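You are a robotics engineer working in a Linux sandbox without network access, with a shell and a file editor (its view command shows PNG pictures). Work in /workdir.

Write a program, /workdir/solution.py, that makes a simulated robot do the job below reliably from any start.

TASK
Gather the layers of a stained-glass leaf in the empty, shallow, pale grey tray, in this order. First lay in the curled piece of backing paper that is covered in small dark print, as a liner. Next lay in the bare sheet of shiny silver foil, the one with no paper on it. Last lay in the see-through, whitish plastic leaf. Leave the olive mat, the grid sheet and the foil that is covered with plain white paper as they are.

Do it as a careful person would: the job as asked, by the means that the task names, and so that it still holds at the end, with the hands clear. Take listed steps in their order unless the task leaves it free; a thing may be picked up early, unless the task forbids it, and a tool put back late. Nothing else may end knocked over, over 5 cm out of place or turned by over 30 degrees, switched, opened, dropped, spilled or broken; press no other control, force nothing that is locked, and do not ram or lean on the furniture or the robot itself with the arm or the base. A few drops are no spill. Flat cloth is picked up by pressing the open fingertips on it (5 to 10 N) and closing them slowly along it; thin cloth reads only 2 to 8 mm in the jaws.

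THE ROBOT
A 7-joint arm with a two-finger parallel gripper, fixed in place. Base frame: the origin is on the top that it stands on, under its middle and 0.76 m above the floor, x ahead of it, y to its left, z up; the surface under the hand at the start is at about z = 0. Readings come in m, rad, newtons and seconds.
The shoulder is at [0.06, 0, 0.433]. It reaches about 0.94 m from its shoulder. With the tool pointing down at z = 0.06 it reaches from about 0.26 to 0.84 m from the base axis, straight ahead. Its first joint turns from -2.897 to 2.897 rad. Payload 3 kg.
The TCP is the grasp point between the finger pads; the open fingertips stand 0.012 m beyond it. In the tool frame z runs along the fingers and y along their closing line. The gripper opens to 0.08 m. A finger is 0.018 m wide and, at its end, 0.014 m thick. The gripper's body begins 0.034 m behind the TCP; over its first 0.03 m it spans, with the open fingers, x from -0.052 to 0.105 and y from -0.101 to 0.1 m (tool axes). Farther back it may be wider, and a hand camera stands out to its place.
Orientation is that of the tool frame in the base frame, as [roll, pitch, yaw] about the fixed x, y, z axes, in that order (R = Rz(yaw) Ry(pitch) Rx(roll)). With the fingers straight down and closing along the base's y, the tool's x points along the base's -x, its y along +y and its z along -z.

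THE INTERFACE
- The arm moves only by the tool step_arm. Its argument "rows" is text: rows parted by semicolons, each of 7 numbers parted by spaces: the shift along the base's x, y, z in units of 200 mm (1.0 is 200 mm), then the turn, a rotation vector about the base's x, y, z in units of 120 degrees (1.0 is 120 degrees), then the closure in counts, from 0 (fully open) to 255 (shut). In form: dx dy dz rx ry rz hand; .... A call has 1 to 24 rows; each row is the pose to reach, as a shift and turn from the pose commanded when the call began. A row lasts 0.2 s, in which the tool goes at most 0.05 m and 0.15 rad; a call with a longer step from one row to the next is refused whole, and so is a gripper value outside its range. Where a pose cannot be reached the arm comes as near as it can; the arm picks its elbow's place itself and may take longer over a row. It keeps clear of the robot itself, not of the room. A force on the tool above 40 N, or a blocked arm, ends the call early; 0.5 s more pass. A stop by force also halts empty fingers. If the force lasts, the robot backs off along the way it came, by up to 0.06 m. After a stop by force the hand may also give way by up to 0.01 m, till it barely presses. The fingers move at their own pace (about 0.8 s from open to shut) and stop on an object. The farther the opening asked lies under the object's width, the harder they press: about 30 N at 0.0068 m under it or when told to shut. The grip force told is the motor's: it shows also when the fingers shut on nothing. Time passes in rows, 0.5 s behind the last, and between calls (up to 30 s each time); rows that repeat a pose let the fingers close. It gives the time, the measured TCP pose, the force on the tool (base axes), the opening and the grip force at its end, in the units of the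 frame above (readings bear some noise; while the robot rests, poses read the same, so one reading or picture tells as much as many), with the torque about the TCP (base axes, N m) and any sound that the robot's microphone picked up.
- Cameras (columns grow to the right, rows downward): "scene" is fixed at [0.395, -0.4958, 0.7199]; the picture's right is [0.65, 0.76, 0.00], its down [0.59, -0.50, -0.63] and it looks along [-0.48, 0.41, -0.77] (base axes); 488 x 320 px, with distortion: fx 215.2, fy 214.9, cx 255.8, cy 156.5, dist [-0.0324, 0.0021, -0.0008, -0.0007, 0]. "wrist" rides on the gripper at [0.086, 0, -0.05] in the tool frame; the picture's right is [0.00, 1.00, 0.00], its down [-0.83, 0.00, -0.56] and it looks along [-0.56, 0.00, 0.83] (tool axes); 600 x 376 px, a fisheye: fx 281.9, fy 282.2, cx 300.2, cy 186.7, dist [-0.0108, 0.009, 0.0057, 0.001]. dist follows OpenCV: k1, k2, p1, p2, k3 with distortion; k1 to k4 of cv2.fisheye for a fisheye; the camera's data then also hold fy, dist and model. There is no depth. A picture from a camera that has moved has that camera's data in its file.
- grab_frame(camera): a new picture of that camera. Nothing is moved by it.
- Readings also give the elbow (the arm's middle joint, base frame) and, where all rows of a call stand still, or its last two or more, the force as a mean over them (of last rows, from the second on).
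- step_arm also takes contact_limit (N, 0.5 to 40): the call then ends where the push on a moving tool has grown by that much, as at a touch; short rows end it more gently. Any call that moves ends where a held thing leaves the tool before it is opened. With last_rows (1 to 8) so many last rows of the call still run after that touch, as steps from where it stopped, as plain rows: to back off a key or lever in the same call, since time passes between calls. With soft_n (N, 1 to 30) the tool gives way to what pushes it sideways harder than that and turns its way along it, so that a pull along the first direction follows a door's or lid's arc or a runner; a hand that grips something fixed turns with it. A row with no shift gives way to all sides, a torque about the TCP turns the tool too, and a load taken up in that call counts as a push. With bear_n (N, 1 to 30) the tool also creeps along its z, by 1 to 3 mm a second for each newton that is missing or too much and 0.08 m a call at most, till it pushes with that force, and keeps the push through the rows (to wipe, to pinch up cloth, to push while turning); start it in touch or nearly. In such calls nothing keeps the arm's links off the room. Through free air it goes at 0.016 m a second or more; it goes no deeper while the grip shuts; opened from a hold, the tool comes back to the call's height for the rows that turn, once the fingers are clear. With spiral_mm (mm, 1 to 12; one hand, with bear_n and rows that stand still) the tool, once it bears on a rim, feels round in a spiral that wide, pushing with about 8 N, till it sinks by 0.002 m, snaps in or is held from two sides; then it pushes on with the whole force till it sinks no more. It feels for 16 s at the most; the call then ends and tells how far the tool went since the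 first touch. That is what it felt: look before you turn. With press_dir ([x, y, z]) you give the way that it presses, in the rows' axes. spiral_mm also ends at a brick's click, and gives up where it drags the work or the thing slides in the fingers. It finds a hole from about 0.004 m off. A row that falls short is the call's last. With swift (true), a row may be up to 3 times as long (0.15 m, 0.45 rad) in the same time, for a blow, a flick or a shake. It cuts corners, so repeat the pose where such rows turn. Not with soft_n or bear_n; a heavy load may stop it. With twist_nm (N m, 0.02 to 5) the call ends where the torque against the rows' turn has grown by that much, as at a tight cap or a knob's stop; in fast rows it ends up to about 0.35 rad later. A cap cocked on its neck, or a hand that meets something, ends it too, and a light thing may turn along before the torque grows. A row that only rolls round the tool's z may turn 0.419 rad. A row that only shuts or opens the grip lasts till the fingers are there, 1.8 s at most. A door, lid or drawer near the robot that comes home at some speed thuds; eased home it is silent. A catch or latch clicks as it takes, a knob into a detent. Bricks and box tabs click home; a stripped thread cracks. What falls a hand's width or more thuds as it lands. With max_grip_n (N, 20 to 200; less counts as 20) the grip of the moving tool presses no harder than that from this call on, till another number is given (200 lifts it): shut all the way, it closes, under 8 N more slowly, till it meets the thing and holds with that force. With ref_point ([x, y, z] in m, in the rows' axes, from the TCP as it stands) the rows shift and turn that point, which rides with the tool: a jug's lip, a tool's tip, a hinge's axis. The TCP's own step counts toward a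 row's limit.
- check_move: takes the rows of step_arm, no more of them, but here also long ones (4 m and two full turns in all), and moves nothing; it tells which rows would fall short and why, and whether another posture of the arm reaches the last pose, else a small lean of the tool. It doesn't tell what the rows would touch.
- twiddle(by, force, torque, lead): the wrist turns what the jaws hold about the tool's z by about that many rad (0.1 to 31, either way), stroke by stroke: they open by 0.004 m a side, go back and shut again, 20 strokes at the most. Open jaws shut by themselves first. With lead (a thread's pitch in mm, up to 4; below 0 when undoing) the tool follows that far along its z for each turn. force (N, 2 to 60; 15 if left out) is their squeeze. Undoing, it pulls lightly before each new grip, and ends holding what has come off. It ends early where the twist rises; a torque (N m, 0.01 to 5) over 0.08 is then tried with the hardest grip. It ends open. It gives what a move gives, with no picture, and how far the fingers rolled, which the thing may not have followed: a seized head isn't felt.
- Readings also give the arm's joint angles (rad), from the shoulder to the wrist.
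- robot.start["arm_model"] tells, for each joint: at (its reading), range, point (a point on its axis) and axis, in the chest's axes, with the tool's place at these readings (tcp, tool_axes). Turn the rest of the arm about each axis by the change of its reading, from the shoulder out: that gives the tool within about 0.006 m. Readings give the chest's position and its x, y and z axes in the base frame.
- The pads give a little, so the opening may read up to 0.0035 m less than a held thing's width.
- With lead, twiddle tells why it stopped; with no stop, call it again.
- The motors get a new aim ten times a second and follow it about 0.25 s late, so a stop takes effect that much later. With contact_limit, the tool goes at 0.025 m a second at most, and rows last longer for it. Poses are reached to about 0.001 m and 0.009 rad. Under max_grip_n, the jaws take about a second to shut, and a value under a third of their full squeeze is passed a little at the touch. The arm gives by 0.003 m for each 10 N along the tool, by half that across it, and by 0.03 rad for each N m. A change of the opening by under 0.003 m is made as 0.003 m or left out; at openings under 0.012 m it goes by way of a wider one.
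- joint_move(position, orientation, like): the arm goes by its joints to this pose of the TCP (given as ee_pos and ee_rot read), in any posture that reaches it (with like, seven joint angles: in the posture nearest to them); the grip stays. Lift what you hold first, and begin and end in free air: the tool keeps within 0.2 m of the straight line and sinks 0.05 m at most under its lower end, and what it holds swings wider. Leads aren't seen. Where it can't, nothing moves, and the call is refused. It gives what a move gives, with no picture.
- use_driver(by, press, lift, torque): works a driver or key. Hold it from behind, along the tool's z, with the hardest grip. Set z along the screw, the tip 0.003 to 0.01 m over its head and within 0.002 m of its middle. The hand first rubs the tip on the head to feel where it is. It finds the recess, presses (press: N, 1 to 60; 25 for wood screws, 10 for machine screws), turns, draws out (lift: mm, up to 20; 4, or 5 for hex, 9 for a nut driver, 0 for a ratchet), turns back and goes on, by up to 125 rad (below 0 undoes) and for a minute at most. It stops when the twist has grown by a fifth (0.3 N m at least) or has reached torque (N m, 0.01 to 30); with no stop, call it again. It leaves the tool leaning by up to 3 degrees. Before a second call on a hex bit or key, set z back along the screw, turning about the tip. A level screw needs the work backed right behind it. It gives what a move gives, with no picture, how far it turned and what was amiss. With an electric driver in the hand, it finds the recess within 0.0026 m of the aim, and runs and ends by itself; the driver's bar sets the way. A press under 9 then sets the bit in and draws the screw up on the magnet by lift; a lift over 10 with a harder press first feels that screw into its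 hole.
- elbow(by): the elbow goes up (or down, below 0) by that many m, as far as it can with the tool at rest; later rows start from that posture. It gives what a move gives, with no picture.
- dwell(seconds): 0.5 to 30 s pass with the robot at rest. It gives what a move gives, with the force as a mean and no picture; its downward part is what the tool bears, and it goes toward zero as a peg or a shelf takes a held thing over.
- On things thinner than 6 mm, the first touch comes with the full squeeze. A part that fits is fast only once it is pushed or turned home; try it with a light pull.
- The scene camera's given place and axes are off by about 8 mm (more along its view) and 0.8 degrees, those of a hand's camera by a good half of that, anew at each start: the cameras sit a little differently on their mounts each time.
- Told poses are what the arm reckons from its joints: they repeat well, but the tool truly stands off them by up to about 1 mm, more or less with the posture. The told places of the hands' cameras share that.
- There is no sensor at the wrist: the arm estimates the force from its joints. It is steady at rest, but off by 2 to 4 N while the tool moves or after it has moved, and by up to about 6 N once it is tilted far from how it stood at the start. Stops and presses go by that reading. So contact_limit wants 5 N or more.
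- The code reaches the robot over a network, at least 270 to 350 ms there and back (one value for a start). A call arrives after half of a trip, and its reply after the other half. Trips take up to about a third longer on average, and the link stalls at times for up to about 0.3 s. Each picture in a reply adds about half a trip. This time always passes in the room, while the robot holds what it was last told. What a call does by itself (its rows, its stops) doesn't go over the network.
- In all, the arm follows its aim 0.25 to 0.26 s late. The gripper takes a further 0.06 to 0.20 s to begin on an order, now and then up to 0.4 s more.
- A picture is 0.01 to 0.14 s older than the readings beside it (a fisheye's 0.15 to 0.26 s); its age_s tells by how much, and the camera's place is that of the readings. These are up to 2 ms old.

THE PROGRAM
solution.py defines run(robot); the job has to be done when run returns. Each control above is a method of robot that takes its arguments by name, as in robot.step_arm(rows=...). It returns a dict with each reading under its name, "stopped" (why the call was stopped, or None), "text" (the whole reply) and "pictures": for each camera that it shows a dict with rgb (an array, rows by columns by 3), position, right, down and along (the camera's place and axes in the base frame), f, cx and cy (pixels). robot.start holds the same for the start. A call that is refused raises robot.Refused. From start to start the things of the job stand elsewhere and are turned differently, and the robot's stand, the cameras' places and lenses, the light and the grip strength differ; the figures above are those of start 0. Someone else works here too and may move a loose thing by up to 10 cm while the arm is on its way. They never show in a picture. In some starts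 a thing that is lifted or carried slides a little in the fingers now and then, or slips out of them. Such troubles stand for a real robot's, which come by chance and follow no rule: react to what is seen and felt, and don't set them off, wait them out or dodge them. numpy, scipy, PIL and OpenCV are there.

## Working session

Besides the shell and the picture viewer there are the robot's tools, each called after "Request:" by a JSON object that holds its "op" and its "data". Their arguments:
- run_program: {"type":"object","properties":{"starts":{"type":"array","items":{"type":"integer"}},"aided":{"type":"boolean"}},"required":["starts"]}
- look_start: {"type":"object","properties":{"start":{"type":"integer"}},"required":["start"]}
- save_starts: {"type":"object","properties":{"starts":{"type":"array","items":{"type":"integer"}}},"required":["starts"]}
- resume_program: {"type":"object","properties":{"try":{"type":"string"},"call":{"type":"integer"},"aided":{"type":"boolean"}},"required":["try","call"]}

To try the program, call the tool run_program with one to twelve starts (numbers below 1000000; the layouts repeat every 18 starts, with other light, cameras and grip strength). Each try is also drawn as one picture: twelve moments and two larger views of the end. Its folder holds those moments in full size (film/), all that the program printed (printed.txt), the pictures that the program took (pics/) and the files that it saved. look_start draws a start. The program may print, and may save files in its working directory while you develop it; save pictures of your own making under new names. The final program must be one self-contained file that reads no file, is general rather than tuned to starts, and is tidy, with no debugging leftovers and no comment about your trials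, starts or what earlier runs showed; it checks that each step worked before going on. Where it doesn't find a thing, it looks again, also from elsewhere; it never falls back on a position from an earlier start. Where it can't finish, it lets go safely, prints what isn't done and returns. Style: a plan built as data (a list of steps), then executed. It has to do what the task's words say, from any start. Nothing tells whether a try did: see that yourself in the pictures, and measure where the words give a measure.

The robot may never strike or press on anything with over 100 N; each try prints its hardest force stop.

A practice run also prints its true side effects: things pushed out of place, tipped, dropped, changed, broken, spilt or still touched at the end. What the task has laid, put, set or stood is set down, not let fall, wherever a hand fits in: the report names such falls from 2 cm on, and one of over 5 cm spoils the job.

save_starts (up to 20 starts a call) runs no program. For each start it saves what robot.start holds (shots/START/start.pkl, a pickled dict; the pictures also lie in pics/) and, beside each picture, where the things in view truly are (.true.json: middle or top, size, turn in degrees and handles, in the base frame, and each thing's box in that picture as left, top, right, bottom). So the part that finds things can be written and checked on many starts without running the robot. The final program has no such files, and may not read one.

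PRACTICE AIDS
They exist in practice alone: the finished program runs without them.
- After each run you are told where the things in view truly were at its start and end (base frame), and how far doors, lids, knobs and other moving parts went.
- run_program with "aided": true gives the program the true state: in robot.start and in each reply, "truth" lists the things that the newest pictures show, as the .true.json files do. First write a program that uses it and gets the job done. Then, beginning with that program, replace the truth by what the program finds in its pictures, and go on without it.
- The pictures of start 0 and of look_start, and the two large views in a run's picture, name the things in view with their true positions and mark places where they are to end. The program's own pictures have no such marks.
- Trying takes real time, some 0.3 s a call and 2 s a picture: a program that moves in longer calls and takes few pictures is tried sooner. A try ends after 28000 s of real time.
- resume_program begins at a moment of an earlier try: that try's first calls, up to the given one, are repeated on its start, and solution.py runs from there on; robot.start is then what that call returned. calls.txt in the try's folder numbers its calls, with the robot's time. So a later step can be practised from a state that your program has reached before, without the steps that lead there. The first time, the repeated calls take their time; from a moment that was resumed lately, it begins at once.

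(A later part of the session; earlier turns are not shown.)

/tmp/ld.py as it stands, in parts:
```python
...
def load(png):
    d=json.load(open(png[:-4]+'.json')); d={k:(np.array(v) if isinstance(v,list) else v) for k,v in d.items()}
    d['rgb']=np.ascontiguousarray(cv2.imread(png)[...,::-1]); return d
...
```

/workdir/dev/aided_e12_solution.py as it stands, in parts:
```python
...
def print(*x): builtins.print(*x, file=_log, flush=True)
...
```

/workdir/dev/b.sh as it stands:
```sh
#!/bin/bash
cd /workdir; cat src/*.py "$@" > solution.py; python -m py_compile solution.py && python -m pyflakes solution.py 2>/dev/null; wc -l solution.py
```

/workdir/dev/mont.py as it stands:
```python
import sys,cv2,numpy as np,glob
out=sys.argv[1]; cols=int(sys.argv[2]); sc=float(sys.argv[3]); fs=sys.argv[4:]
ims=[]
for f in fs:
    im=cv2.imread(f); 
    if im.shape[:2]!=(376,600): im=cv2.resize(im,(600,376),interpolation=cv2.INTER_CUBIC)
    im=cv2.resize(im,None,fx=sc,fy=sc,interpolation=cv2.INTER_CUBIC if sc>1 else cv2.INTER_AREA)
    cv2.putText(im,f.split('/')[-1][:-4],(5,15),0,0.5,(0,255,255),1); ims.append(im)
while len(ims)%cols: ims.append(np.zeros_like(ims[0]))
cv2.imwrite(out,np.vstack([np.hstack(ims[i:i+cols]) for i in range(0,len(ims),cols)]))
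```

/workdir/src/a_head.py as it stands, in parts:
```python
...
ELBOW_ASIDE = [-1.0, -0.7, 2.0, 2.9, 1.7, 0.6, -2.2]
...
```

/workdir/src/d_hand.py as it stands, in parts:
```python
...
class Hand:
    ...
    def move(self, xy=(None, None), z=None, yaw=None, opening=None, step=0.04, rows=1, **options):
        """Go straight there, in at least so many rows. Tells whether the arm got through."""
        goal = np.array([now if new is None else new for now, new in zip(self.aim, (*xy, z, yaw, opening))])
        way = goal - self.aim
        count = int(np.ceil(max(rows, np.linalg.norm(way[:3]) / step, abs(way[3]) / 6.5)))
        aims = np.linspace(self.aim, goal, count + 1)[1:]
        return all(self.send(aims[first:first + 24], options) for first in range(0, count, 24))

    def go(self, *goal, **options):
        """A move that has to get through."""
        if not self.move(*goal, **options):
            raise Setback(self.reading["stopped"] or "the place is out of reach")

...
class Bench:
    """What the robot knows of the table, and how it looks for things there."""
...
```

Request:
{"op": "run_program", "data": {"starts": [336,337,338,339,340,341,342,343,344]}}

```text
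start 336: the program ran to its end; ended at 232 s after 131 calls; force stops 0; side effects: none; picture: runs/072_start336/film.png
truly, at the start (base frame, m): printed backing paper middle [0.298, 0.165, 0.004], its own corners [[0.289, 0.118, 0.01], [0.357, 0.119, 0.001], [0.356, 0.213, 0.0], [0.287, 0.212, 0.01]], 77% lying open; marker tray middle [0.236, 0.533, 0.011], turned -91.0 degrees; flat foil piece middle [0.58, 0.1, 0.0], its own corners [[0.514, 0.045, 0.0], [0.653, 0.055, 0.0], [0.646, 0.155, 0.0], [0.507, 0.145, 0.0]], 100% lying open; uncolored acetate leaf middle [0.135, 0.402, 0.0], its own corners [[0.101, 0.393, 0.0], [0.145, 0.367, 0.0], [0.164, 0.41, 0.0], [0.127, 0.436, 0.0]], 100% lying open; glue bottle middle [-0.05, 0.6, 0.088], turned 0.0 degrees; pen pot middle [0.05, 0.585, 0.049], turned 0.0 degrees; glue stick middle [-0.12, 0.61, 0.049], turned 0.0 degrees; pencil middle [-0.07, 0.4, 0.004], turned 80.0 degrees; tape dispenser middle [-0.27, 0.595, 0.036], turned 0.0 degrees; eraser middle [-0.12, 0.285, 0.006], turned 15.0 degrees; embossing folder cover middle [-0.3, 0.422, 0.049], turned to -0.0 degrees (shut 0.0, open 99.0); bone folder middle [0.263, 0.39, 0.003], turned 8.0 degrees; press bed middle [-0.3, 0.425, 0.04], slid to 0.0 (shut 0.0, open 0.23); thread spool middle [0.032, 0.602, 0.672], turned 10.0 degrees; lid middle [0.39, 0.59, 0.066], turned 0.0 degrees
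truly, at the end (base frame, m): printed backing paper middle [0.226, 0.518, 0.007], its own corners [[0.274, 0.494, 0.004], [0.269, 0.581, 0.004], [0.175, 0.575, 0.004], [0.183, 0.507, 0.004]], 78% lying open; marker tray middle [0.236, 0.533, 0.011], turned -91.0 degrees; flat foil piece middle [0.229, 0.557, 0.01], its own corners [[0.16, 0.508, 0.017], [0.297, 0.506, 0.016], [0.298, 0.606, 0.014], [0.163, 0.607, 0.021]], 100% lying open; uncolored acetate leaf middle [0.23, 0.555, 0.009], its own corners [[0.198, 0.544, 0.007], [0.242, 0.522, 0.013], [0.258, 0.565, 0.006], [0.22, 0.588, 0.007]], 100% lying open; lid middle [0.39, 0.59, 0.066], turned 0.0 degrees; bone folder middle [0.263, 0.39, 0.003], turned 8.0 degrees; bead jar middle [0.39, 0.59, 0.034], turned 0.0 degrees; pen pot middle [0.05, 0.585, 0.049], turned 0.0 degrees; alcohol spray bottle trigger middle [0.469, 0.59, 0.18], turned to -0.0 degrees (shut 0.0, open 20.0); fine tip cap middle [0.419, 0.385, 0.007], turned 176.0 degrees; fine tip cap middle [0.397, 0.35, 0.008], turned 28.0 degrees; fine tip cap middle [0.437, 0.386, 0.007], turned 9.0 degrees; alcohol spray bottle middle [0.5, 0.59, 0.112], turned 0.0 degrees; marker middle [0.413, 0.308, 0.008], turned 176.0 degrees; glue bottle middle [-0.05, 0.6, 0.088], turned 0.0 degrees; marker middle [0.384, 0.274, 0.008], turned 5.0 degrees
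truly, parts that move: embossing folder cover turns from 0 (shut) to 99 (open) degrees: -0 at the start, -0 to -0 on the way, -0 at the end; press bed slides from 0 (shut) to 230 (open) mm: 0 at the start, 0 to 0 on the way, 0 at the end; alcohol spray bottle trigger turns from 0 (shut) to 20 (open) degrees: -0 at the start, -0 to -0 on the way, -0 at the end
The paper, the foil and the leaf lie in the tray.

start 337: the program ran to its end; ended at 200 s after 119 calls; force stops 0; side effects: none; picture: runs/072_start337/film.png
truly, at the start (base frame, m): printed backing paper middle [0.298, 0.115, 0.004], its own corners [[0.289, 0.068, 0.01], [0.357, 0.069, 0.001], [0.356, 0.163, 0.0], [0.287, 0.162, 0.01]], 77% lying open; marker tray middle [0.215, 0.506, 0.011], turned 80.0 degrees; flat foil piece middle [0.58, 0.05, 0.0], its own corners [[0.514, -0.005, 0.0], [0.653, 0.005, 0.0], [0.646, 0.105, 0.0], [0.507, 0.095, 0.0]], 100% lying open; uncolored acetate leaf middle [0.135, 0.352, 0.0], its own corners [[0.101, 0.343, 0.0], [0.145, 0.317, 0.0], [0.164, 0.36, 0.0], [0.127, 0.386, 0.0]], 100% lying open; pen pot middle [0.05, 0.535, 0.049], turned 0.0 degrees; glue bottle middle [-0.05, 0.55, 0.088], turned 0.0 degrees; bone folder middle [0.263, 0.34, 0.003], turned 8.0 degrees; glue stick middle [-0.12, 0.56, 0.049], turned 0.0 degrees; pencil middle [-0.07, 0.35, 0.004], turned 80.0 degrees; lid middle [0.39, 0.54, 0.066], turned 0.0 degrees; bead jar middle [0.39, 0.54, 0.034], turned 0.0 degrees; alcohol spray bottle trigger middle [0.469, 0.54, 0.18], turned to -0.0 degrees (shut 0.0, open 20.0); eraser middle [-0.12, 0.235, 0.006], turned 15.0 degrees; fine tip cap middle [0.397, 0.3, 0.008], turned 28.0 degrees; fine tip cap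 middle [0.419, 0.335, 0.007], turned 176.0 degrees; grid paper sheet middle [0.198, 0.15, 0.0], its own corners [[-0.018, 0.01, 0.0], [0.414, 0.01, 0.0], [0.414, 0.29, 0.0], [-0.018, 0.29, 0.0]], 100% lying open
truly, at the end (base frame, m): printed backing paper middle [0.212, 0.491, 0.007], its own corners [[0.254, 0.456, 0.005], [0.266, 0.545, 0.004], [0.173, 0.557, 0.004], [0.167, 0.488, 0.004]], 77% lying open; marker tray middle [0.215, 0.506, 0.011], turned 80.0 degrees; flat foil piece middle [0.219, 0.526, 0.011], its own corners [[0.141, 0.493, 0.015], [0.274, 0.464, 0.011], [0.294, 0.561, 0.019], [0.19, 0.565, 0.029]], 100% lying open; uncolored acetate leaf middle [0.219, 0.531, 0.009], its own corners [[0.185, 0.525, 0.007], [0.224, 0.496, 0.013], [0.247, 0.535, 0.006], [0.214, 0.565, 0.007]], 100% lying open; lid middle [0.39, 0.54, 0.066], turned 0.0 degrees; pen pot middle [0.05, 0.535, 0.049], turned 0.0 degrees; bead jar middle [0.39, 0.54, 0.034], turned 0.0 degrees; bone folder middle [0.263, 0.34, 0.003], turned 8.0 degrees; alcohol spray bottle trigger middle [0.469, 0.54, 0.18], turned to -0.0 degrees (shut 0.0, open 20.0); glue bottle middle [-0.05, 0.55, 0.088], turned 0.0 degrees; fine tip cap middle [0.419, 0.335, 0.007], turned 176.0 degrees; alcohol spray bottle middle [0.5, 0.54, 0.112], turned 0.0 degrees; fine tip cap middle [0.397, 0.3, 0.008], turned 32.0 degrees; fine tip cap middle [0.437, 0.336, 0.007], turned 9.0 degrees; marker middle [0.413, 0.258, 0.008], turned 176.0 degrees; marker middle [0.384, 0.224, 0.008], turned -51.0 degrees
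truly, parts that move: alcohol spray bottle trigger turns from 0 (shut) to 20 (open) degrees: -0 at the start, -0 to -0 on the way, -0 at the end
The paper, the foil and the leaf lie in the tray.

start 338: the program ran to its end; ended at 216 s after 119 calls; force stops 0; side effects: none; picture: runs/072_start338/film.png
truly, at the start (base frame, m): printed backing paper middle [0.298, 0.115, 0.004], its own corners [[0.289, 0.068, 0.01], [0.357, 0.069, 0.001], [0.356, 0.163, 0.0], [0.287, 0.162, 0.01]], 77% lying open; marker tray middle [0.237, 0.502, 0.011], turned -101.0 degrees; flat foil piece middle [0.58, 0.05, 0.0], its own corners [[0.514, -0.005, 0.0], [0.653, 0.005, 0.0], [0.646, 0.105, 0.0], [0.507, 0.095, 0.0]], 100% lying open; uncolored acetate leaf middle [0.135, 0.352, 0.0], its own corners [[0.101, 0.343, 0.0], [0.145, 0.317, 0.0], [0.164, 0.36, 0.0], [0.127, 0.386, 0.0]], 100% lying open; brush tip cap middle [0.41, 0.213, 0.008], turned 176.0 degrees; brush tip cap middle [0.457, 0.215, 0.007], turned 9.0 degrees; marker middle [0.384, 0.224, 0.008], turned 5.0 degrees; marker middle [0.475, 0.211, 0.007], turned -176.0 degrees; marker middle [0.413, 0.258, 0.008], turned 176.0 degrees; marker middle [0.449, 0.26, 0.007], turned 9.0 degrees; brush tip cap middle [0.377, 0.179, 0.008], turned -23.0 degrees; fine tip cap middle [0.47, 0.288, 0.007], turned -176.0 degrees; brush tip cap middle [0.478, 0.166, 0.007], turned -176.0 degrees; fine tip cap middle [0.397, 0.3, 0.008], turned 28.0 degrees; fine tip cap middle [0.419, 0.335, 0.007], turned 176.0 degrees; fine tip cap middle [0.437, 0.336, 0.007], turned 9.0 degrees
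truly, at the end (base frame, m): printed backing paper middle [0.224, 0.492, 0.007], its own corners [[0.262, 0.452, 0.004], [0.28, 0.543, 0.004], [0.188, 0.559, 0.004], [0.18, 0.49, 0.004]], 77% lying open; marker tray middle [0.237, 0.502, 0.011], turned -101.0 degrees; flat foil piece middle [0.237, 0.527, 0.01], its own corners [[0.161, 0.493, 0.021], [0.294, 0.465, 0.018], [0.314, 0.563, 0.016], [0.18, 0.59, 0.013]], 100% lying open; uncolored acetate leaf middle [0.233, 0.528, 0.008], its own corners [[0.199, 0.523, 0.007], [0.239, 0.493, 0.011], [0.262, 0.532, 0.005], [0.229, 0.563, 0.007]], 100% lying open; lid middle [0.39, 0.54, 0.066], turned 0.0 degrees; bead jar middle [0.39, 0.54, 0.034], turned 0.0 degrees; bone folder middle [0.263, 0.34, 0.003], turned 8.0 degrees; pen pot middle [0.05, 0.535, 0.049], turned 0.0 degrees; alcohol spray bottle trigger middle [0.469, 0.54, 0.18], turned to -0.0 degrees (shut 0.0, open 20.0); alcohol spray bottle middle [0.5, 0.54, 0.112], turned 0.0 degrees; fine tip cap middle [0.419, 0.335, 0.007], turned 176.0 degrees; fine tip cap middle [0.396, 0.3, 0.008], turned 83.0 degrees; fine tip cap middle [0.437, 0.336, 0.007], turned 9.0 degrees; glue bottle middle [-0.05, 0.55, 0.088], turned 0.0 degrees; marker middle [0.413, 0.258, 0.008], turned 176.0 degrees; marker middle [0.384, 0.224, 0.008], turned 91.0 degrees
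truly, parts that move: alcohol spray bottle trigger turns from 0 (shut) to 20 (open) degrees: -0 at the start, -0 to -0 on the way, -0 at the end
The paper, the foil and the leaf lie in the tray.

start 339: the program ran to its end; ended at 209 s after 116 calls; force stops 0; side effects: none; picture: runs/072_start339/film.png
truly, at the start (base frame, m): printed backing paper middle [0.298, 0.165, 0.004], its own corners [[0.289, 0.118, 0.01], [0.357, 0.119, 0.001], [0.356, 0.213, 0.0], [0.287, 0.212, 0.01]], 77% lying open; marker tray middle [0.214, 0.562, 0.011], turned -85.0 degrees; flat foil piece middle [0.58, 0.1, 0.0], its own corners [[0.514, 0.045, 0.0], [0.653, 0.055, 0.0], [0.646, 0.155, 0.0], [0.507, 0.145, 0.0]], 100% lying open; uncolored acetate leaf middle [0.135, 0.402, 0.0], its own corners [[0.101, 0.393, 0.0], [0.145, 0.367, 0.0], [0.164, 0.41, 0.0], [0.127, 0.436, 0.0]], 100% lying open; glue bottle middle [-0.05, 0.6, 0.088], turned 0.0 degrees; glue stick middle [-0.12, 0.61, 0.049], turned 0.0 degrees; pen pot middle [0.05, 0.585, 0.049], turned 0.0 degrees; pencil middle [-0.07, 0.4, 0.004], turned 80.0 degrees; tape dispenser middle [-0.27, 0.595, 0.036], turned 0.0 degrees; embossing folder cover middle [-0.3, 0.422, 0.049], turned to -0.0 degrees (shut 0.0, open 99.0); press bed middle [-0.3, 0.425, 0.04], slid to 0.0 (shut 0.0, open 0.23); eraser middle [-0.12, 0.285, 0.006], turned 15.0 degrees; embossing press middle [-0.415, 0.425, 0.059], turned 0.0 degrees; bone folder middle [0.263, 0.39, 0.003], turned 8.0 degrees
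truly, at the end (base frame, m): printed backing paper middle [0.219, 0.55, 0.007], its own corners [[0.269, 0.527, 0.004], [0.256, 0.616, 0.004], [0.163, 0.602, 0.004], [0.177, 0.534, 0.004]], 77% lying open; marker tray middle [0.214, 0.562, 0.011], turned -85.0 degrees; flat foil piece middle [0.217, 0.587, 0.007], its own corners [[0.152, 0.532, 0.011], [0.289, 0.542, 0.009], [0.283, 0.642, 0.007], [0.144, 0.632, 0.011]], 100% lying open; uncolored acetate leaf middle [0.218, 0.586, 0.01], its own corners [[0.187, 0.573, 0.008], [0.232, 0.554, 0.013], [0.243, 0.598, 0.005], [0.205, 0.618, 0.01]], 100% lying open; lid middle [0.39, 0.59, 0.066], turned 0.0 degrees; pen pot middle [0.05, 0.585, 0.049], turned 0.0 degrees; bead jar middle [0.39, 0.59, 0.034], turned 0.0 degrees; bone folder middle [0.263, 0.39, 0.003], turned 8.0 degrees; alcohol spray bottle trigger middle [0.469, 0.59, 0.18], turned to -0.0 degrees (shut 0.0, open 20.0); glue bottle middle [-0.05, 0.6, 0.088], turned 0.0 degrees; alcohol spray bottle middle [0.5, 0.59, 0.112], turned 0.0 degrees; fine tip cap middle [0.419, 0.385, 0.007], turned 176.0 degrees; fine tip cap middle [0.396, 0.351, 0.008], turned 125.0 degrees; fine tip cap middle [0.437, 0.386, 0.007], turned 9.0 degrees; marker middle [0.413, 0.308, 0.008], turned 176.0 degrees; marker middle [0.385, 0.274, 0.008], turned -149.0 degrees
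truly, parts that move: embossing folder cover turns from 0 (shut) to 99 (open) degrees: -0 at the start, -0 to -0 on the way, -0 at the end; press bed slides from 0 (shut) to 230 (open) mm: 0 at the start, 0 to 0 on the way, 0 at the end; alcohol spray bottle trigger turns from 0 (shut) to 20 (open) degrees: -0 at the start, -0 to -0 on the way, -0 at the end
The paper, the foil and the leaf lie in the tray.

start 340: the program ran to its end; ended at 276 s after 154 calls; force stops 0; side effects: none; picture: runs/072_start340/film.png
truly, at the start (base frame, m): printed backing paper middle [0.248, 0.115, 0.004], its own corners [[0.239, 0.068, 0.01], [0.307, 0.069, 0.001], [0.306, 0.163, 0.0], [0.237, 0.162, 0.01]], 77% lying open; marker tray middle [0.184, 0.495, 0.011], turned 83.0 degrees; flat foil piece middle [0.53, 0.05, 0.0], its own corners [[0.464, -0.005, 0.0], [0.603, 0.005, 0.0], [0.596, 0.105, 0.0], [0.457, 0.095, 0.0]], 100% lying open; card with a powdered leaf middle [0.535, 0.225, 0.0], its own corners [[0.585, 0.149, 0.0], [0.59, 0.297, 0.0], [0.485, 0.301, 0.0], [0.48, 0.153, 0.0]], 100% lying open; marker middle [0.425, 0.211, 0.007], turned -176.0 degrees; brush tip cap middle [0.407, 0.215, 0.007], turned 9.0 degrees; brush tip cap middle [0.428, 0.166, 0.007], turned -176.0 degrees; fine tip cap middle [0.42, 0.288, 0.007], turned -176.0 degrees; marker middle [0.399, 0.26, 0.007], turned 9.0 degrees; sponge middle [0.525, 0.385, 0.016]; heat tool switch middle [0.708, 0.279, 0.047], turned to -12.0 degrees (shut -12.0, open 12.0); brush tip cap middle [0.36, 0.213, 0.008], turned 176.0 degrees; marker middle [0.363, 0.258, 0.008], turned 176.0 degrees; fine tip cap middle [0.387, 0.336, 0.007], turned 9.0 degrees; marker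 middle [0.334, 0.224, 0.008], turned 5.0 degrees; fine tip cap middle [0.369, 0.335, 0.007], turned 176.0 degrees
truly, at the end (base frame, m): printed backing paper middle [0.169, 0.48, 0.007], its own corners [[0.212, 0.445, 0.004], [0.222, 0.535, 0.004], [0.129, 0.545, 0.004], [0.125, 0.476, 0.004]], 78% lying open; marker tray middle [0.184, 0.495, 0.011], turned 83.0 degrees; flat foil piece middle [0.182, 0.519, 0.01], its own corners [[0.107, 0.477, 0.01], [0.244, 0.462, 0.014], [0.255, 0.561, 0.016], [0.124, 0.574, 0.023]], 100% lying open; uncolored acetate leaf middle [0.18, 0.515, 0.009], its own corners [[0.147, 0.508, 0.007], [0.187, 0.48, 0.013], [0.208, 0.521, 0.005], [0.174, 0.549, 0.009]], 100% lying open; lid middle [0.34, 0.54, 0.066], turned 0.0 degrees; bead jar middle [0.34, 0.54, 0.034], turned 0.0 degrees; bone folder middle [0.213, 0.34, 0.003], turned 8.0 degrees; pen pot middle [0.0, 0.535, 0.049], turned 0.0 degrees; alcohol spray bottle trigger middle [0.419, 0.54, 0.18], turned to -0.0 degrees (shut 0.0, open 20.0); fine tip cap middle [0.369, 0.335, 0.007], turned 176.0 degrees; alcohol spray bottle middle [0.45, 0.54, 0.112], turned 0.0 degrees; fine tip cap middle [0.347, 0.3, 0.008], turned 84.0 degrees; fine tip cap middle [0.387, 0.336, 0.007], turned 9.0 degrees; glue bottle middle [-0.1, 0.55, 0.088], turned 0.0 degrees; marker middle [0.363, 0.258, 0.008], turned 176.0 degrees; marker middle [0.334, 0.224, 0.008], turned 99.0 degrees
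truly, parts that move: heat tool switch turns from -12 (shut) to 12 (open) degrees: -12 at the start, -12 to -12 on the way, -12 at the end; alcohol spray bottle trigger turns from 0 (shut) to 20 (open) degrees: -0 at the start, -0 to -0 on the way, -0 at the end
Could not bring the paper within reach: the place is out of reach
The paper, the foil and the leaf lie in the tray.

start 341: the program ran to its end; ended at 203 s after 118 calls; force stops 0; side effects: none; picture: runs/072_start341/film.png
truly, at the start (base frame, m): printed backing paper middle [0.298, 0.115, 0.004], its own corners [[0.289, 0.068, 0.01], [0.357, 0.069, 0.001], [0.356, 0.163, 0.0], [0.287, 0.162, 0.01]], 77% lying open; marker tray middle [0.243, 0.524, 0.011], turned -89.0 degrees; flat foil piece middle [0.58, 0.05, 0.0], its own corners [[0.514, -0.005, 0.0], [0.653, 0.005, 0.0], [0.646, 0.105, 0.0], [0.507, 0.095, 0.0]], 100% lying open; uncolored acetate leaf middle [0.135, 0.352, 0.0], its own corners [[0.101, 0.343, 0.0], [0.145, 0.317, 0.0], [0.164, 0.36, 0.0], [0.127, 0.386, 0.0]], 100% lying open; bone folder middle [0.263, 0.34, 0.003], turned 8.0 degrees; lid middle [0.39, 0.54, 0.066], turned 0.0 degrees; alcohol spray bottle trigger middle [0.469, 0.54, 0.18], turned to -0.0 degrees (shut 0.0, open 20.0); fine tip cap middle [0.397, 0.3, 0.008], turned 28.0 degrees; fine tip cap middle [0.419, 0.335, 0.007], turned 176.0 degrees; bead jar middle [0.39, 0.54, 0.034], turned 0.0 degrees; fine tip cap middle [0.437, 0.336, 0.007], turned 9.0 degrees; marker middle [0.413, 0.258, 0.008], turned 176.0 degrees; marker middle [0.384, 0.224, 0.008], turned 5.0 degrees; marker middle [0.449, 0.26, 0.007], turned 9.0 degrees; fine tip cap middle [0.47, 0.288, 0.007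], turned -176.0 degrees; alcohol spray bottle middle [0.5, 0.54, 0.112], turned 0.0 degrees
truly, at the end (base frame, m): printed backing paper middle [0.244, 0.512, 0.007], its own corners [[0.292, 0.485, 0.005], [0.287, 0.575, 0.004], [0.193, 0.569, 0.004], [0.201, 0.5, 0.004]], 77% lying open; marker tray middle [0.243, 0.524, 0.011], turned -89.0 degrees; flat foil piece middle [0.241, 0.549, 0.007], its own corners [[0.171, 0.501, 0.011], [0.31, 0.498, 0.008], [0.312, 0.598, 0.006], [0.173, 0.601, 0.01]], 100% lying open; uncolored acetate leaf middle [0.244, 0.55, 0.01], its own corners [[0.213, 0.538, 0.008], [0.257, 0.517, 0.014], [0.27, 0.559, 0.005], [0.234, 0.583, 0.01]], 100% lying open; lid middle [0.39, 0.54, 0.066], turned 0.0 degrees; bead jar middle [0.39, 0.54, 0.034], turned 0.0 degrees; alcohol spray bottle trigger middle [0.469, 0.54, 0.18], turned to -0.0 degrees (shut 0.0, open 20.0); pen pot middle [0.05, 0.535, 0.049], turned 0.0 degrees; bone folder middle [0.263, 0.34, 0.003], turned 8.0 degrees; alcohol spray bottle middle [0.5, 0.54, 0.112], turned 0.0 degrees; fine tip cap middle [0.419, 0.335, 0.007], turned 176.0 degrees; fine tip cap middle [0.397, 0.3, 0.008], turned 115.0 degrees; fine tip cap middle [0.437, 0.336, 0.007], turned 9.0 degrees; glue bottle middle [-0.05, 0.55, 0.088], turned 0.0 degrees; marker middle [0.413, 0.258, 0.008], turned 176.0 degrees; marker middle [0.384, 0.224, 0.008], turned 174.0 degrees
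truly, parts that move: alcohol spray bottle trigger turns from 0 (shut) to 20 (open) degrees: -0 at the start, -0 to -0 on the way, -0 at the end
The paper, the foil and the leaf lie in the tray.

start 342: the program ran to its end; ended at 227 s after 130 calls; force stops 0; side effects: none; picture: runs/072_start342/film.png
truly, at the start (base frame, m): printed backing paper middle [0.298, 0.165, 0.004], its own corners [[0.289, 0.118, 0.01], [0.357, 0.119, 0.001], [0.356, 0.213, 0.0], [0.287, 0.212, 0.01]], 77% lying open; marker tray middle [0.209, 0.519, 0.011], turned 175.0 degrees; flat foil piece middle [0.58, 0.1, 0.0], its own corners [[0.514, 0.045, 0.0], [0.653, 0.055, 0.0], [0.646, 0.155, 0.0], [0.507, 0.145, 0.0]], 100% lying open; uncolored acetate leaf middle [0.135, 0.402, 0.0], its own corners [[0.101, 0.393, 0.0], [0.145, 0.367, 0.0], [0.164, 0.41, 0.0], [0.127, 0.436, 0.0]], 100% lying open; glue bottle middle [-0.05, 0.6, 0.088], turned 0.0 degrees; glue stick middle [-0.12, 0.61, 0.049], turned 0.0 degrees; pencil middle [-0.07, 0.4, 0.004], turned 80.0 degrees; pen pot middle [0.05, 0.585, 0.049], turned 0.0 degrees; embossing folder cover middle [-0.3, 0.422, 0.049], turned to -0.0 degrees (shut 0.0, open 99.0); press bed middle [-0.3, 0.425, 0.04], slid to 0.0 (shut 0.0, open 0.23); tape dispenser middle [-0.27, 0.595, 0.036], turned 0.0 degrees; eraser middle [-0.12, 0.285, 0.006], turned 15.0 degrees; embossing press middle [-0.415, 0.425, 0.059], turned 0.0 degrees; press crank middle [-0.415, 0.299, 0.103], turned to 0.0 degrees (shut 0.0, open 360.0); cream card middle [-0.105, 0.14, 0.0], its own corners [[-0.05, 0.068, 0.0], [-0.055, 0.216, 0.0], [-0.16, 0.212, 0.0], [-0.155, 0.064, 0.0]], 100% lying open
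truly, at the end (base frame, m): printed backing paper middle [0.193, 0.506, 0.007], its own corners [[0.236, 0.47, 0.004], [0.246, 0.561, 0.004], [0.152, 0.571, 0.004], [0.15, 0.502, 0.004]], 77% lying open; marker tray middle [0.209, 0.519, 0.011], turned 175.0 degrees; flat foil piece middle [0.208, 0.543, 0.007], its own corners [[0.134, 0.503, 0.01], [0.27, 0.484, 0.008], [0.284, 0.583, 0.008], [0.147, 0.602, 0.009]], 100% lying open; uncolored acetate leaf middle [0.208, 0.541, 0.013], its own corners [[0.177, 0.534, 0.007], [0.217, 0.508, 0.02], [0.23, 0.548, 0.005], [0.203, 0.575, 0.013]], 100% lying open; bone folder middle [0.263, 0.39, 0.003], turned 8.0 degrees; pen pot middle [0.05, 0.585, 0.049], turned 0.0 degrees; lid middle [0.39, 0.59, 0.066], turned 0.0 degrees; bead jar middle [0.39, 0.59, 0.034], turned 0.0 degrees; alcohol spray bottle trigger middle [0.469, 0.59, 0.18], turned to -0.0 degrees (shut 0.0, open 20.0); fine tip cap middle [0.419, 0.385, 0.007], turned 176.0 degrees; fine tip cap middle [0.397, 0.35, 0.008], turned 85.0 degrees; glue bottle middle [-0.05, 0.6, 0.088], turned 0.0 degrees; fine tip cap middle [0.437, 0.386, 0.007], turned 9.0 degrees; alcohol spray bottle middle [0.5, 0.59, 0.112], turned 0.0 degrees; marker middle [0.413, 0.308, 0.008], turned 176.0 degrees; marker middle [0.384, 0.274, 0.008], turned 99.0 degrees
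truly, parts that move: embossing folder cover turns from 0 (shut) to 99 (open) degrees: -0 at the start, -0 to -0 on the way, -0 at the end; press bed slides from 0 (shut) to 230 (open) mm: 0 at the start, 0 to 0 on the way, 0 at the end; press crank turns from 0 (shut) to 360 (open) degrees: 0 at the start, 0 to 0 on the way, 0 at the end; alcohol spray bottle trigger turns from 0 (shut) to 20 (open) degrees: -0 at the start, -0 to -0 on the way, -0 at the end
The paper, the foil and the leaf lie in the tray.

start 343: the program ran to its end; ended at 218 s after 120 calls; force stops 1, the hardest at 40 N; side effects: none; picture: runs/072_start343/film.png
truly, at the start (base frame, m): printed backing paper middle [0.298, 0.115, 0.004], its own corners [[0.289, 0.068, 0.01], [0.357, 0.069, 0.001], [0.356, 0.163, 0.0], [0.287, 0.162, 0.01]], 77% lying open; marker tray middle [0.2, 0.505, 0.011], turned 94.0 degrees; flat foil piece middle [0.58, 0.05, 0.0], its own corners [[0.514, -0.005, 0.0], [0.653, 0.005, 0.0], [0.646, 0.105, 0.0], [0.507, 0.095, 0.0]], 100% lying open; uncolored acetate leaf middle [0.135, 0.352, 0.0], its own corners [[0.101, 0.343, 0.0], [0.145, 0.317, 0.0], [0.164, 0.36, 0.0], [0.127, 0.386, 0.0]], 100% lying open; fine tip cap middle [0.47, 0.288, 0.007], turned -176.0 degrees; marker middle [0.475, 0.211, 0.007], turned -176.0 degrees; marker middle [0.449, 0.26, 0.007], turned 9.0 degrees; brush tip cap middle [0.457, 0.215, 0.007], turned 9.0 degrees; marker middle [0.413, 0.258, 0.008], turned 176.0 degrees; fine tip cap middle [0.437, 0.336, 0.007], turned 9.0 degrees; brush tip cap middle [0.41, 0.213, 0.008], turned 176.0 degrees; brush tip cap middle [0.478, 0.166, 0.007], turned -176.0 degrees; fine tip cap middle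 [0.397, 0.3, 0.008], turned 28.0 degrees; fine tip cap middle [0.419, 0.335, 0.007], turned 176.0 degrees; marker middle [0.384, 0.224, 0.008], turned 5.0 degrees; card with a powdered leaf middle [0.585, 0.225, 0.0], its own corners [[0.635, 0.149, 0.0], [0.64, 0.297, 0.0], [0.535, 0.301, 0.0], [0.53, 0.153, 0.0]], 100% lying open
truly, at the end (base frame, m): printed backing paper middle [0.197, 0.488, 0.007], its own corners [[0.246, 0.462, 0.004], [0.238, 0.552, 0.004], [0.144, 0.543, 0.004], [0.155, 0.475, 0.004]], 78% lying open; marker tray middle [0.2, 0.505, 0.011], turned 94.0 degrees; flat foil piece middle [0.203, 0.527, 0.009], its own corners [[0.142, 0.472, 0.024], [0.276, 0.483, 0.009], [0.268, 0.583, 0.006], [0.132, 0.571, 0.02]], 100% lying open; uncolored acetate leaf middle [0.213, 0.526, 0.011], its own corners [[0.182, 0.512, 0.01], [0.228, 0.493, 0.014], [0.238, 0.538, 0.005], [0.2, 0.558, 0.01]], 100% lying open; pen pot middle [0.05, 0.535, 0.049], turned 0.0 degrees; lid middle [0.39, 0.54, 0.066], turned 0.0 degrees; bone folder middle [0.263, 0.34, 0.003], turned 8.0 degrees; bead jar middle [0.39, 0.54, 0.034], turned 0.0 degrees; alcohol spray bottle trigger middle [0.469, 0.54, 0.18], turned to -0.0 degrees (shut 0.0, open 20.0); glue bottle middle [-0.05, 0.55, 0.088], turned 0.0 degrees; fine tip cap middle [0.419, 0.335, 0.007], turned 176.0 degrees; fine tip cap middle [0.397, 0.3, 0.008], turned 129.0 degrees; alcohol spray bottle middle [0.5, 0.54, 0.112], turned 0.0 degrees; fine tip cap middle [0.437, 0.336, 0.007], turned 9.0 degrees; marker middle [0.413, 0.258, 0.008], turned 176.0 degrees; glue stick middle [-0.12, 0.56, 0.049], turned 0.0 degrees
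truly, parts that move: alcohol spray bottle trigger turns from 0 (shut) to 20 (open) degrees: -0 at the start, -0 to -0 on the way, -0 at the end
The paper, the foil and the leaf lie in the tray.

start 344: the program ran to its end; ended at 195 s after 112 calls; force stops 0; side effects: none; picture: runs/072_start344/film.png
truly, at the start (base frame, m): printed backing paper middle [0.298, 0.165, 0.004], its own corners [[0.289, 0.118, 0.01], [0.357, 0.119, 0.001], [0.356, 0.213, 0.0], [0.287, 0.212, 0.01]], 77% lying open; marker tray middle [0.224, 0.564, 0.011], turned -170.0 degrees; flat foil piece middle [0.58, 0.1, 0.0], its own corners [[0.514, 0.045, 0.0], [0.653, 0.055, 0.0], [0.646, 0.155, 0.0], [0.507, 0.145, 0.0]], 100% lying open; uncolored acetate leaf middle [0.135, 0.402, 0.0], its own corners [[0.101, 0.393, 0.0], [0.145, 0.367, 0.0], [0.164, 0.41, 0.0], [0.127, 0.436, 0.0]], 100% lying open; bone folder middle [0.263, 0.39, 0.003], turned 8.0 degrees; pen pot middle [0.05, 0.585, 0.049], turned 0.0 degrees; pencil middle [-0.07, 0.4, 0.004], turned 80.0 degrees; white backing paper middle [0.191, 0.195, 0.003], its own corners [[0.13, 0.134, 0.001], [0.221, 0.18, 0.018], [0.257, 0.255, 0.007], [0.11, 0.222, 0.001]], 95% lying open; grid paper sheet middle [0.198, 0.2, 0.0], its own corners [[-0.018, 0.06, 0.0], [0.414, 0.06, 0.0], [0.414, 0.34, 0.0], [-0.018, 0.34, 0.0]], 100% lying open; crinkled foil piece middle [0.186, 0.184, 0.002], its own corners [[0.131, 0.123, 0.0], [0.243, 0.15, 0.004], [0.239, 0.244, 0.004], [0.115, 0.216, 0.001]], 100% lying open; glue bottle middle [-0.05, 0.6, 0.088], turned 0.0 degrees; silicone mat middle [0.233, 0.167, 0.001], its own corners [[0.184, 0.074, 0.001], [0.326, 0.118, 0.001], [0.283, 0.26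, 0.001], [0.14, 0.216, 0.001]], 100% lying open; eraser middle [-0.12, 0.285, 0.006], turned 15.0 degrees; fine tip cap middle [0.397, 0.35, 0.008], turned 28.0 degrees; marker middle [0.384, 0.274, 0.008], turned 5.0 degrees; glue stick middle [-0.12, 0.61, 0.049], turned 0.0 degrees
truly, at the end (base frame, m): printed backing paper middle [0.229, 0.548, 0.007], its own corners [[0.281, 0.529, 0.005], [0.261, 0.617, 0.004], [0.169, 0.596, 0.004], [0.189, 0.529, 0.004]], 78% lying open; marker tray middle [0.224, 0.564, 0.011], turned -170.0 degrees; flat foil piece middle [0.221, 0.586, 0.01], its own corners [[0.163, 0.523, 0.012], [0.298, 0.551, 0.019], [0.277, 0.649, 0.017], [0.144, 0.621, 0.014]], 100% lying open; uncolored acetate leaf middle [0.22, 0.589, 0.015], its own corners [[0.195, 0.571, 0.01], [0.233, 0.56, 0.021], [0.242, 0.601, 0.009], [0.206, 0.619, 0.009]], 91% lying open; lid middle [0.39, 0.59, 0.066], turned 0.0 degrees; pen pot middle [0.05, 0.585, 0.049], turned 0.0 degrees; bead jar middle [0.39, 0.59, 0.034], turned 0.0 degrees; bone folder middle [0.263, 0.39, 0.003], turned 8.0 degrees; alcohol spray bottle trigger middle [0.469, 0.59, 0.18], turned to -0.0 degrees (shut 0.0, open 20.0); alcohol spray bottle middle [0.5, 0.59, 0.112], turned 0.0 degrees; glue bottle middle [-0.05, 0.6, 0.088], turned 0.0 degrees; fine tip cap middle [0.419, 0.385, 0.007], turned 176.0 degrees; fine tip cap middle [0.396, 0.35, 0.008], turned 153.0 degrees; fine tip cap middle [0.437, 0.386, 0.007], turned 9.0 degrees; marker middle [0.413, 0.308, 0.008], turned 176.0 degrees; marker middle [0.384, 0.274, 0.008], turned 171.0 degrees
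truly, parts that move: alcohol spray bottle trigger turns from 0 (shut) to 20 (open) degrees: -0 at the start, -0 to -0 on the way, -0 at the end
The paper, the foil and the leaf lie in the tray.
```

```bash
cd /workdir; sed -n 14,62p runs/072_start340/calls.txt | cut -c1-150 | awk '{printf "%s | ", $0} END{print ""}'; cd runs/072_start340/pics; python3 - <<'E'
import glob,json,numpy as np
for f in sorted(glob.glob('*wrist.json'))[4:14]:
    d=json.load(open(f)); print(f,np.round(d['position'],3))
E
python3 /workdir/dev/mont.py /tmp/m.png 3 0.75 $(ls *wrist.png | sed -n 7,12p)
```

```text
14 32.1 s step_arm | 15 33.2 s step_arm | 16 33.6 s grab_frame | 17 35.6 s step_arm | 18 36.7 s step_arm | 19 37.0 s grab_frame | 20 38.4 s check_move | 21 41.5 s step_arm | 22 43.1 s step_arm | 23 45.4 s step_arm | 24 46.6 s step_arm | 25 47.8 s step_arm | 26 49.7 s step_arm | 27 50.1 s check_move | 28 50.5 s check_move | 29 51.6 s step_arm | 30 56.5 s joint_move | 31 58.8 s step_arm | 32 59.9 s step_arm | 33 60.3 s grab_frame | 34 62.2 s step_arm | 35 63.3 s step_arm | 36 63.8 s grab_frame | 37 68.6 s joint_move | 38 69.0 s check_move | 39 72.2 s step_arm | 40 73.6 s step_arm | 41 75.3 s step_arm | 42 77.9 s step_arm | 43 79.4 s step_arm | 44 81.1 s step_arm | 45 83.2 s step_arm | 46 83.6 s check_move | 47 86.7 s step_arm | 48 90.0 s joint_move | 49 92.0 s step_arm | 50 93.1 s step_arm | 51 93.5 s grab_frame | 52 95.3 s step_arm | 53 96.4 s step_arm | 54 96.8 s grab_frame | 55 101.6 s joint_move | 56 101.9 s check_move | 57 103.7 s step_arm | 58 106.4 s step_arm | 59 111.6 s step_arm | 60 113.3 s step_arm | 61 115.0 s step_arm | 62 116.1 s step_arm | 
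016_wrist.json [0.368 0.122 0.321]
020_wrist.json [0.328 0.05  0.231]
023_wrist.json [0.328 0.05  0.181]
042_wrist.json [0.328 0.05  0.231]
046_wrist.json [0.328 0.05  0.18 ]
066_wrist.json [0.327 0.051 0.232]
069_wrist.json [0.332 0.042 0.182]
080_wrist.json [ 0.292 -0.001  0.156]
084_wrist.json [0.279 0.482 0.156]
089_wrist.json [0.295 0.435 0.081]
```

View /tmp/m.png

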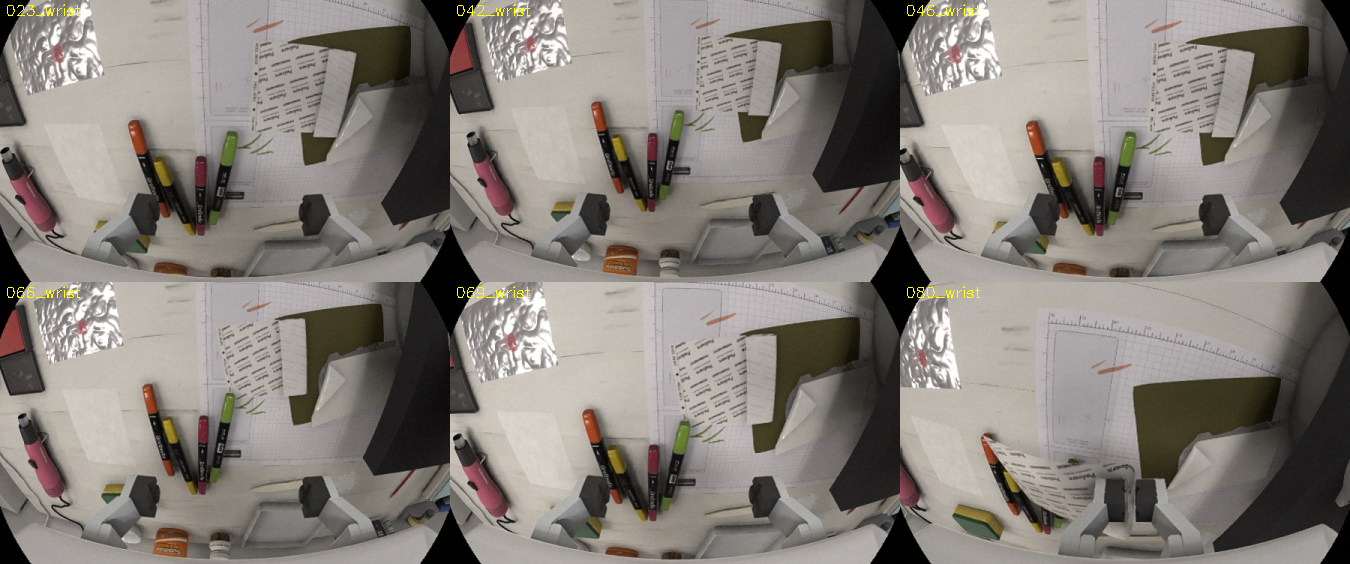

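```bash
cd /workdir; cat > dev/x_swing.py <<'E'

def run(robot):
    b = Bench(robot); h = b.hand; h.move()
    print(np.round(h.aim, 3), h.reading['joint angles'])
    def swing(tag):
        try: h.swing(h.aim[:2], h.aim[2], h.aim[3], ELBOW_ASIDE); print(tag, 'ok', h.reading['joint angles']); return True
        except robot.Refused as e: print(tag, 'refused', str(e)[:300]); return False
    if not swing('here'):
        h.go(z=0.18); swing('higher')
E
dev/b.sh dev/x_swing.py; for r in runs/068_start322 runs/069_start328 runs/065_start310 runs/054_start304; do echo $r $(sed -n 19,22p $r/calls.txt); done
```

```text
1034 solution.py
runs/068_start322 19 39.6 s grab_frame 20 44.4 s joint_move 21 44.8 s check_move 22 47.9 s step_arm
runs/069_start328 19 40.2 s grab_frame 20 45.2 s joint_move 21 45.6 s check_move 22 48.6 s step_arm
runs/065_start310 19 43.5 s step_arm 20 43.9 s grab_frame 21 45.8 s step_arm 22 46.9 s step_arm
runs/054_start304 19 39.2 s grab_frame 20 40.1 s check_move 21 43.1 s step_arm 22 44.5 s step_arm
```

Request:
{"op": "resume_program", "data": {"try": "072_start340", "call": 18}}

```text
start 340: the program ran to its end; ended at 42 s after 2 calls; force stops 0; side effects: none; picture: runs/073_start340/film.png
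truly, at the start (base frame, m): printed backing paper middle [0.248, 0.115, 0.004], its own corners [[0.239, 0.068, 0.01], [0.307, 0.069, 0.001], [0.306, 0.163, 0.0], [0.237, 0.162, 0.01]], 77% lying open; marker tray middle [0.184, 0.495, 0.011], turned 83.0 degrees; flat foil piece middle [0.53, 0.05, 0.0], its own corners [[0.464, -0.005, 0.0], [0.603, 0.005, 0.0], [0.596, 0.105, 0.0], [0.457, 0.095, 0.0]], 100% lying open; card with a powdered leaf middle [0.535, 0.225, 0.0], its own corners [[0.585, 0.149, 0.0], [0.59, 0.297, 0.0], [0.485, 0.301, 0.0], [0.48, 0.153, 0.0]], 100% lying open; marker middle [0.425, 0.211, 0.007], turned -176.0 degrees; brush tip cap middle [0.407, 0.215, 0.007], turned 9.0 degrees; brush tip cap middle [0.428, 0.166, 0.007], turned -176.0 degrees; fine tip cap middle [0.42, 0.288, 0.007], turned -176.0 degrees; marker middle [0.399, 0.26, 0.007], turned 9.0 degrees; sponge middle [0.525, 0.385, 0.016]; heat tool switch middle [0.708, 0.279, 0.047], turned to -12.0 degrees (shut -12.0, open 12.0); brush tip cap middle [0.36, 0.213, 0.008], turned 176.0 degrees; marker middle [0.363, 0.258, 0.008], turned 176.0 degrees; fine tip cap middle [0.387, 0.336, 0.007], turned 9.0 degrees; marker middle [0.334, 0.224, 0.008], turned 5.0 degrees; fine tip cap middle [0.369, 0.335, 0.007], turned 176.0 degrees
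truly, at the end (base frame, m): printed backing paper middle [0.248, 0.115, 0.004], its own corners [[0.239, 0.068, 0.01], [0.307, 0.069, 0.001], [0.306, 0.163, 0.0], [0.237, 0.162, 0.01]], 77% lying open; marker tray middle [0.184, 0.495, 0.011], turned 83.0 degrees; flat foil piece middle [0.53, 0.05, 0.0], its own corners [[0.464, -0.005, 0.0], [0.603, 0.005, 0.0], [0.596, 0.105, 0.0], [0.457, 0.095, 0.0]], 100% lying open; uncolored acetate leaf middle [0.085, 0.352, 0.0], its own corners [[0.051, 0.343, 0.0], [0.095, 0.317, 0.0], [0.114, 0.36, 0.0], [0.077, 0.386, 0.0]], 100% lying open; brush tip cap middle [0.327, 0.179, 0.008], turned -23.0 degrees; brush tip cap middle [0.36, 0.213, 0.008], turned 176.0 degrees; marker middle [0.334, 0.224, 0.008], turned 5.0 degrees; brush tip cap middle [0.428, 0.166, 0.007], turned -176.0 degrees; brush tip cap middle [0.407, 0.215, 0.007], turned 9.0 degrees; marker middle [0.425, 0.211, 0.007], turned -176.0 degrees; marker middle [0.363, 0.258, 0.008], turned 176.0 degrees; silicone mat middle [0.183, 0.117, 0.001], its own corners [[0.134, 0.024, 0.001], [0.276, 0.068, 0.001], [0.233, 0.21, 0.001], [0.09, 0.166, 0.001]], 100% lying open; marker middle [0.399, 0.26, 0.007], turned 9.0 degrees; fine tip cap middle [0.347, 0.3, 0.008], turned 28.0 degrees; fine tip cap middle [0.42, 0.288, 0.007], turned -176.0 degrees; grid paper sheet middle [0.148, 0.15, 0.0], its own corners [[-0.068, 0.01, 0.0], [0.364, 0.01, 0.0], [0.364, 0.29, 0.0], [-0.068, 0.29, 0.0]], 100% lying open
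truly, parts that move: heat tool switch turns from -12 (shut) to 12 (open) degrees: -12 at the start, -12 to -12 on the way, -12 at the end; alcohol spray bottle trigger turns from 0 (shut) to 20 (open) degrees: -0 at the start, -0 to -0 on the way, -0 at the end
[3.2800e-01 1.3600e-01 1.3000e-01 8.9931e+01 8.0000e-02] [0.473, 0.211, -0.017, 2.972, -0.051, -0.038, -1.061]
here ok [-1.093, -0.74, 2.004, 2.812, 1.618, 0.663, -2.159]
```

```bash
cd /workdir && dev/b.sh && cmp solution.py sol_072.py && echo same && awk 'length>120' solution.py; python3 -c "import solution"; wc -l solution.py
```

```text
1025 solution.py
same
1025 solution.py
```

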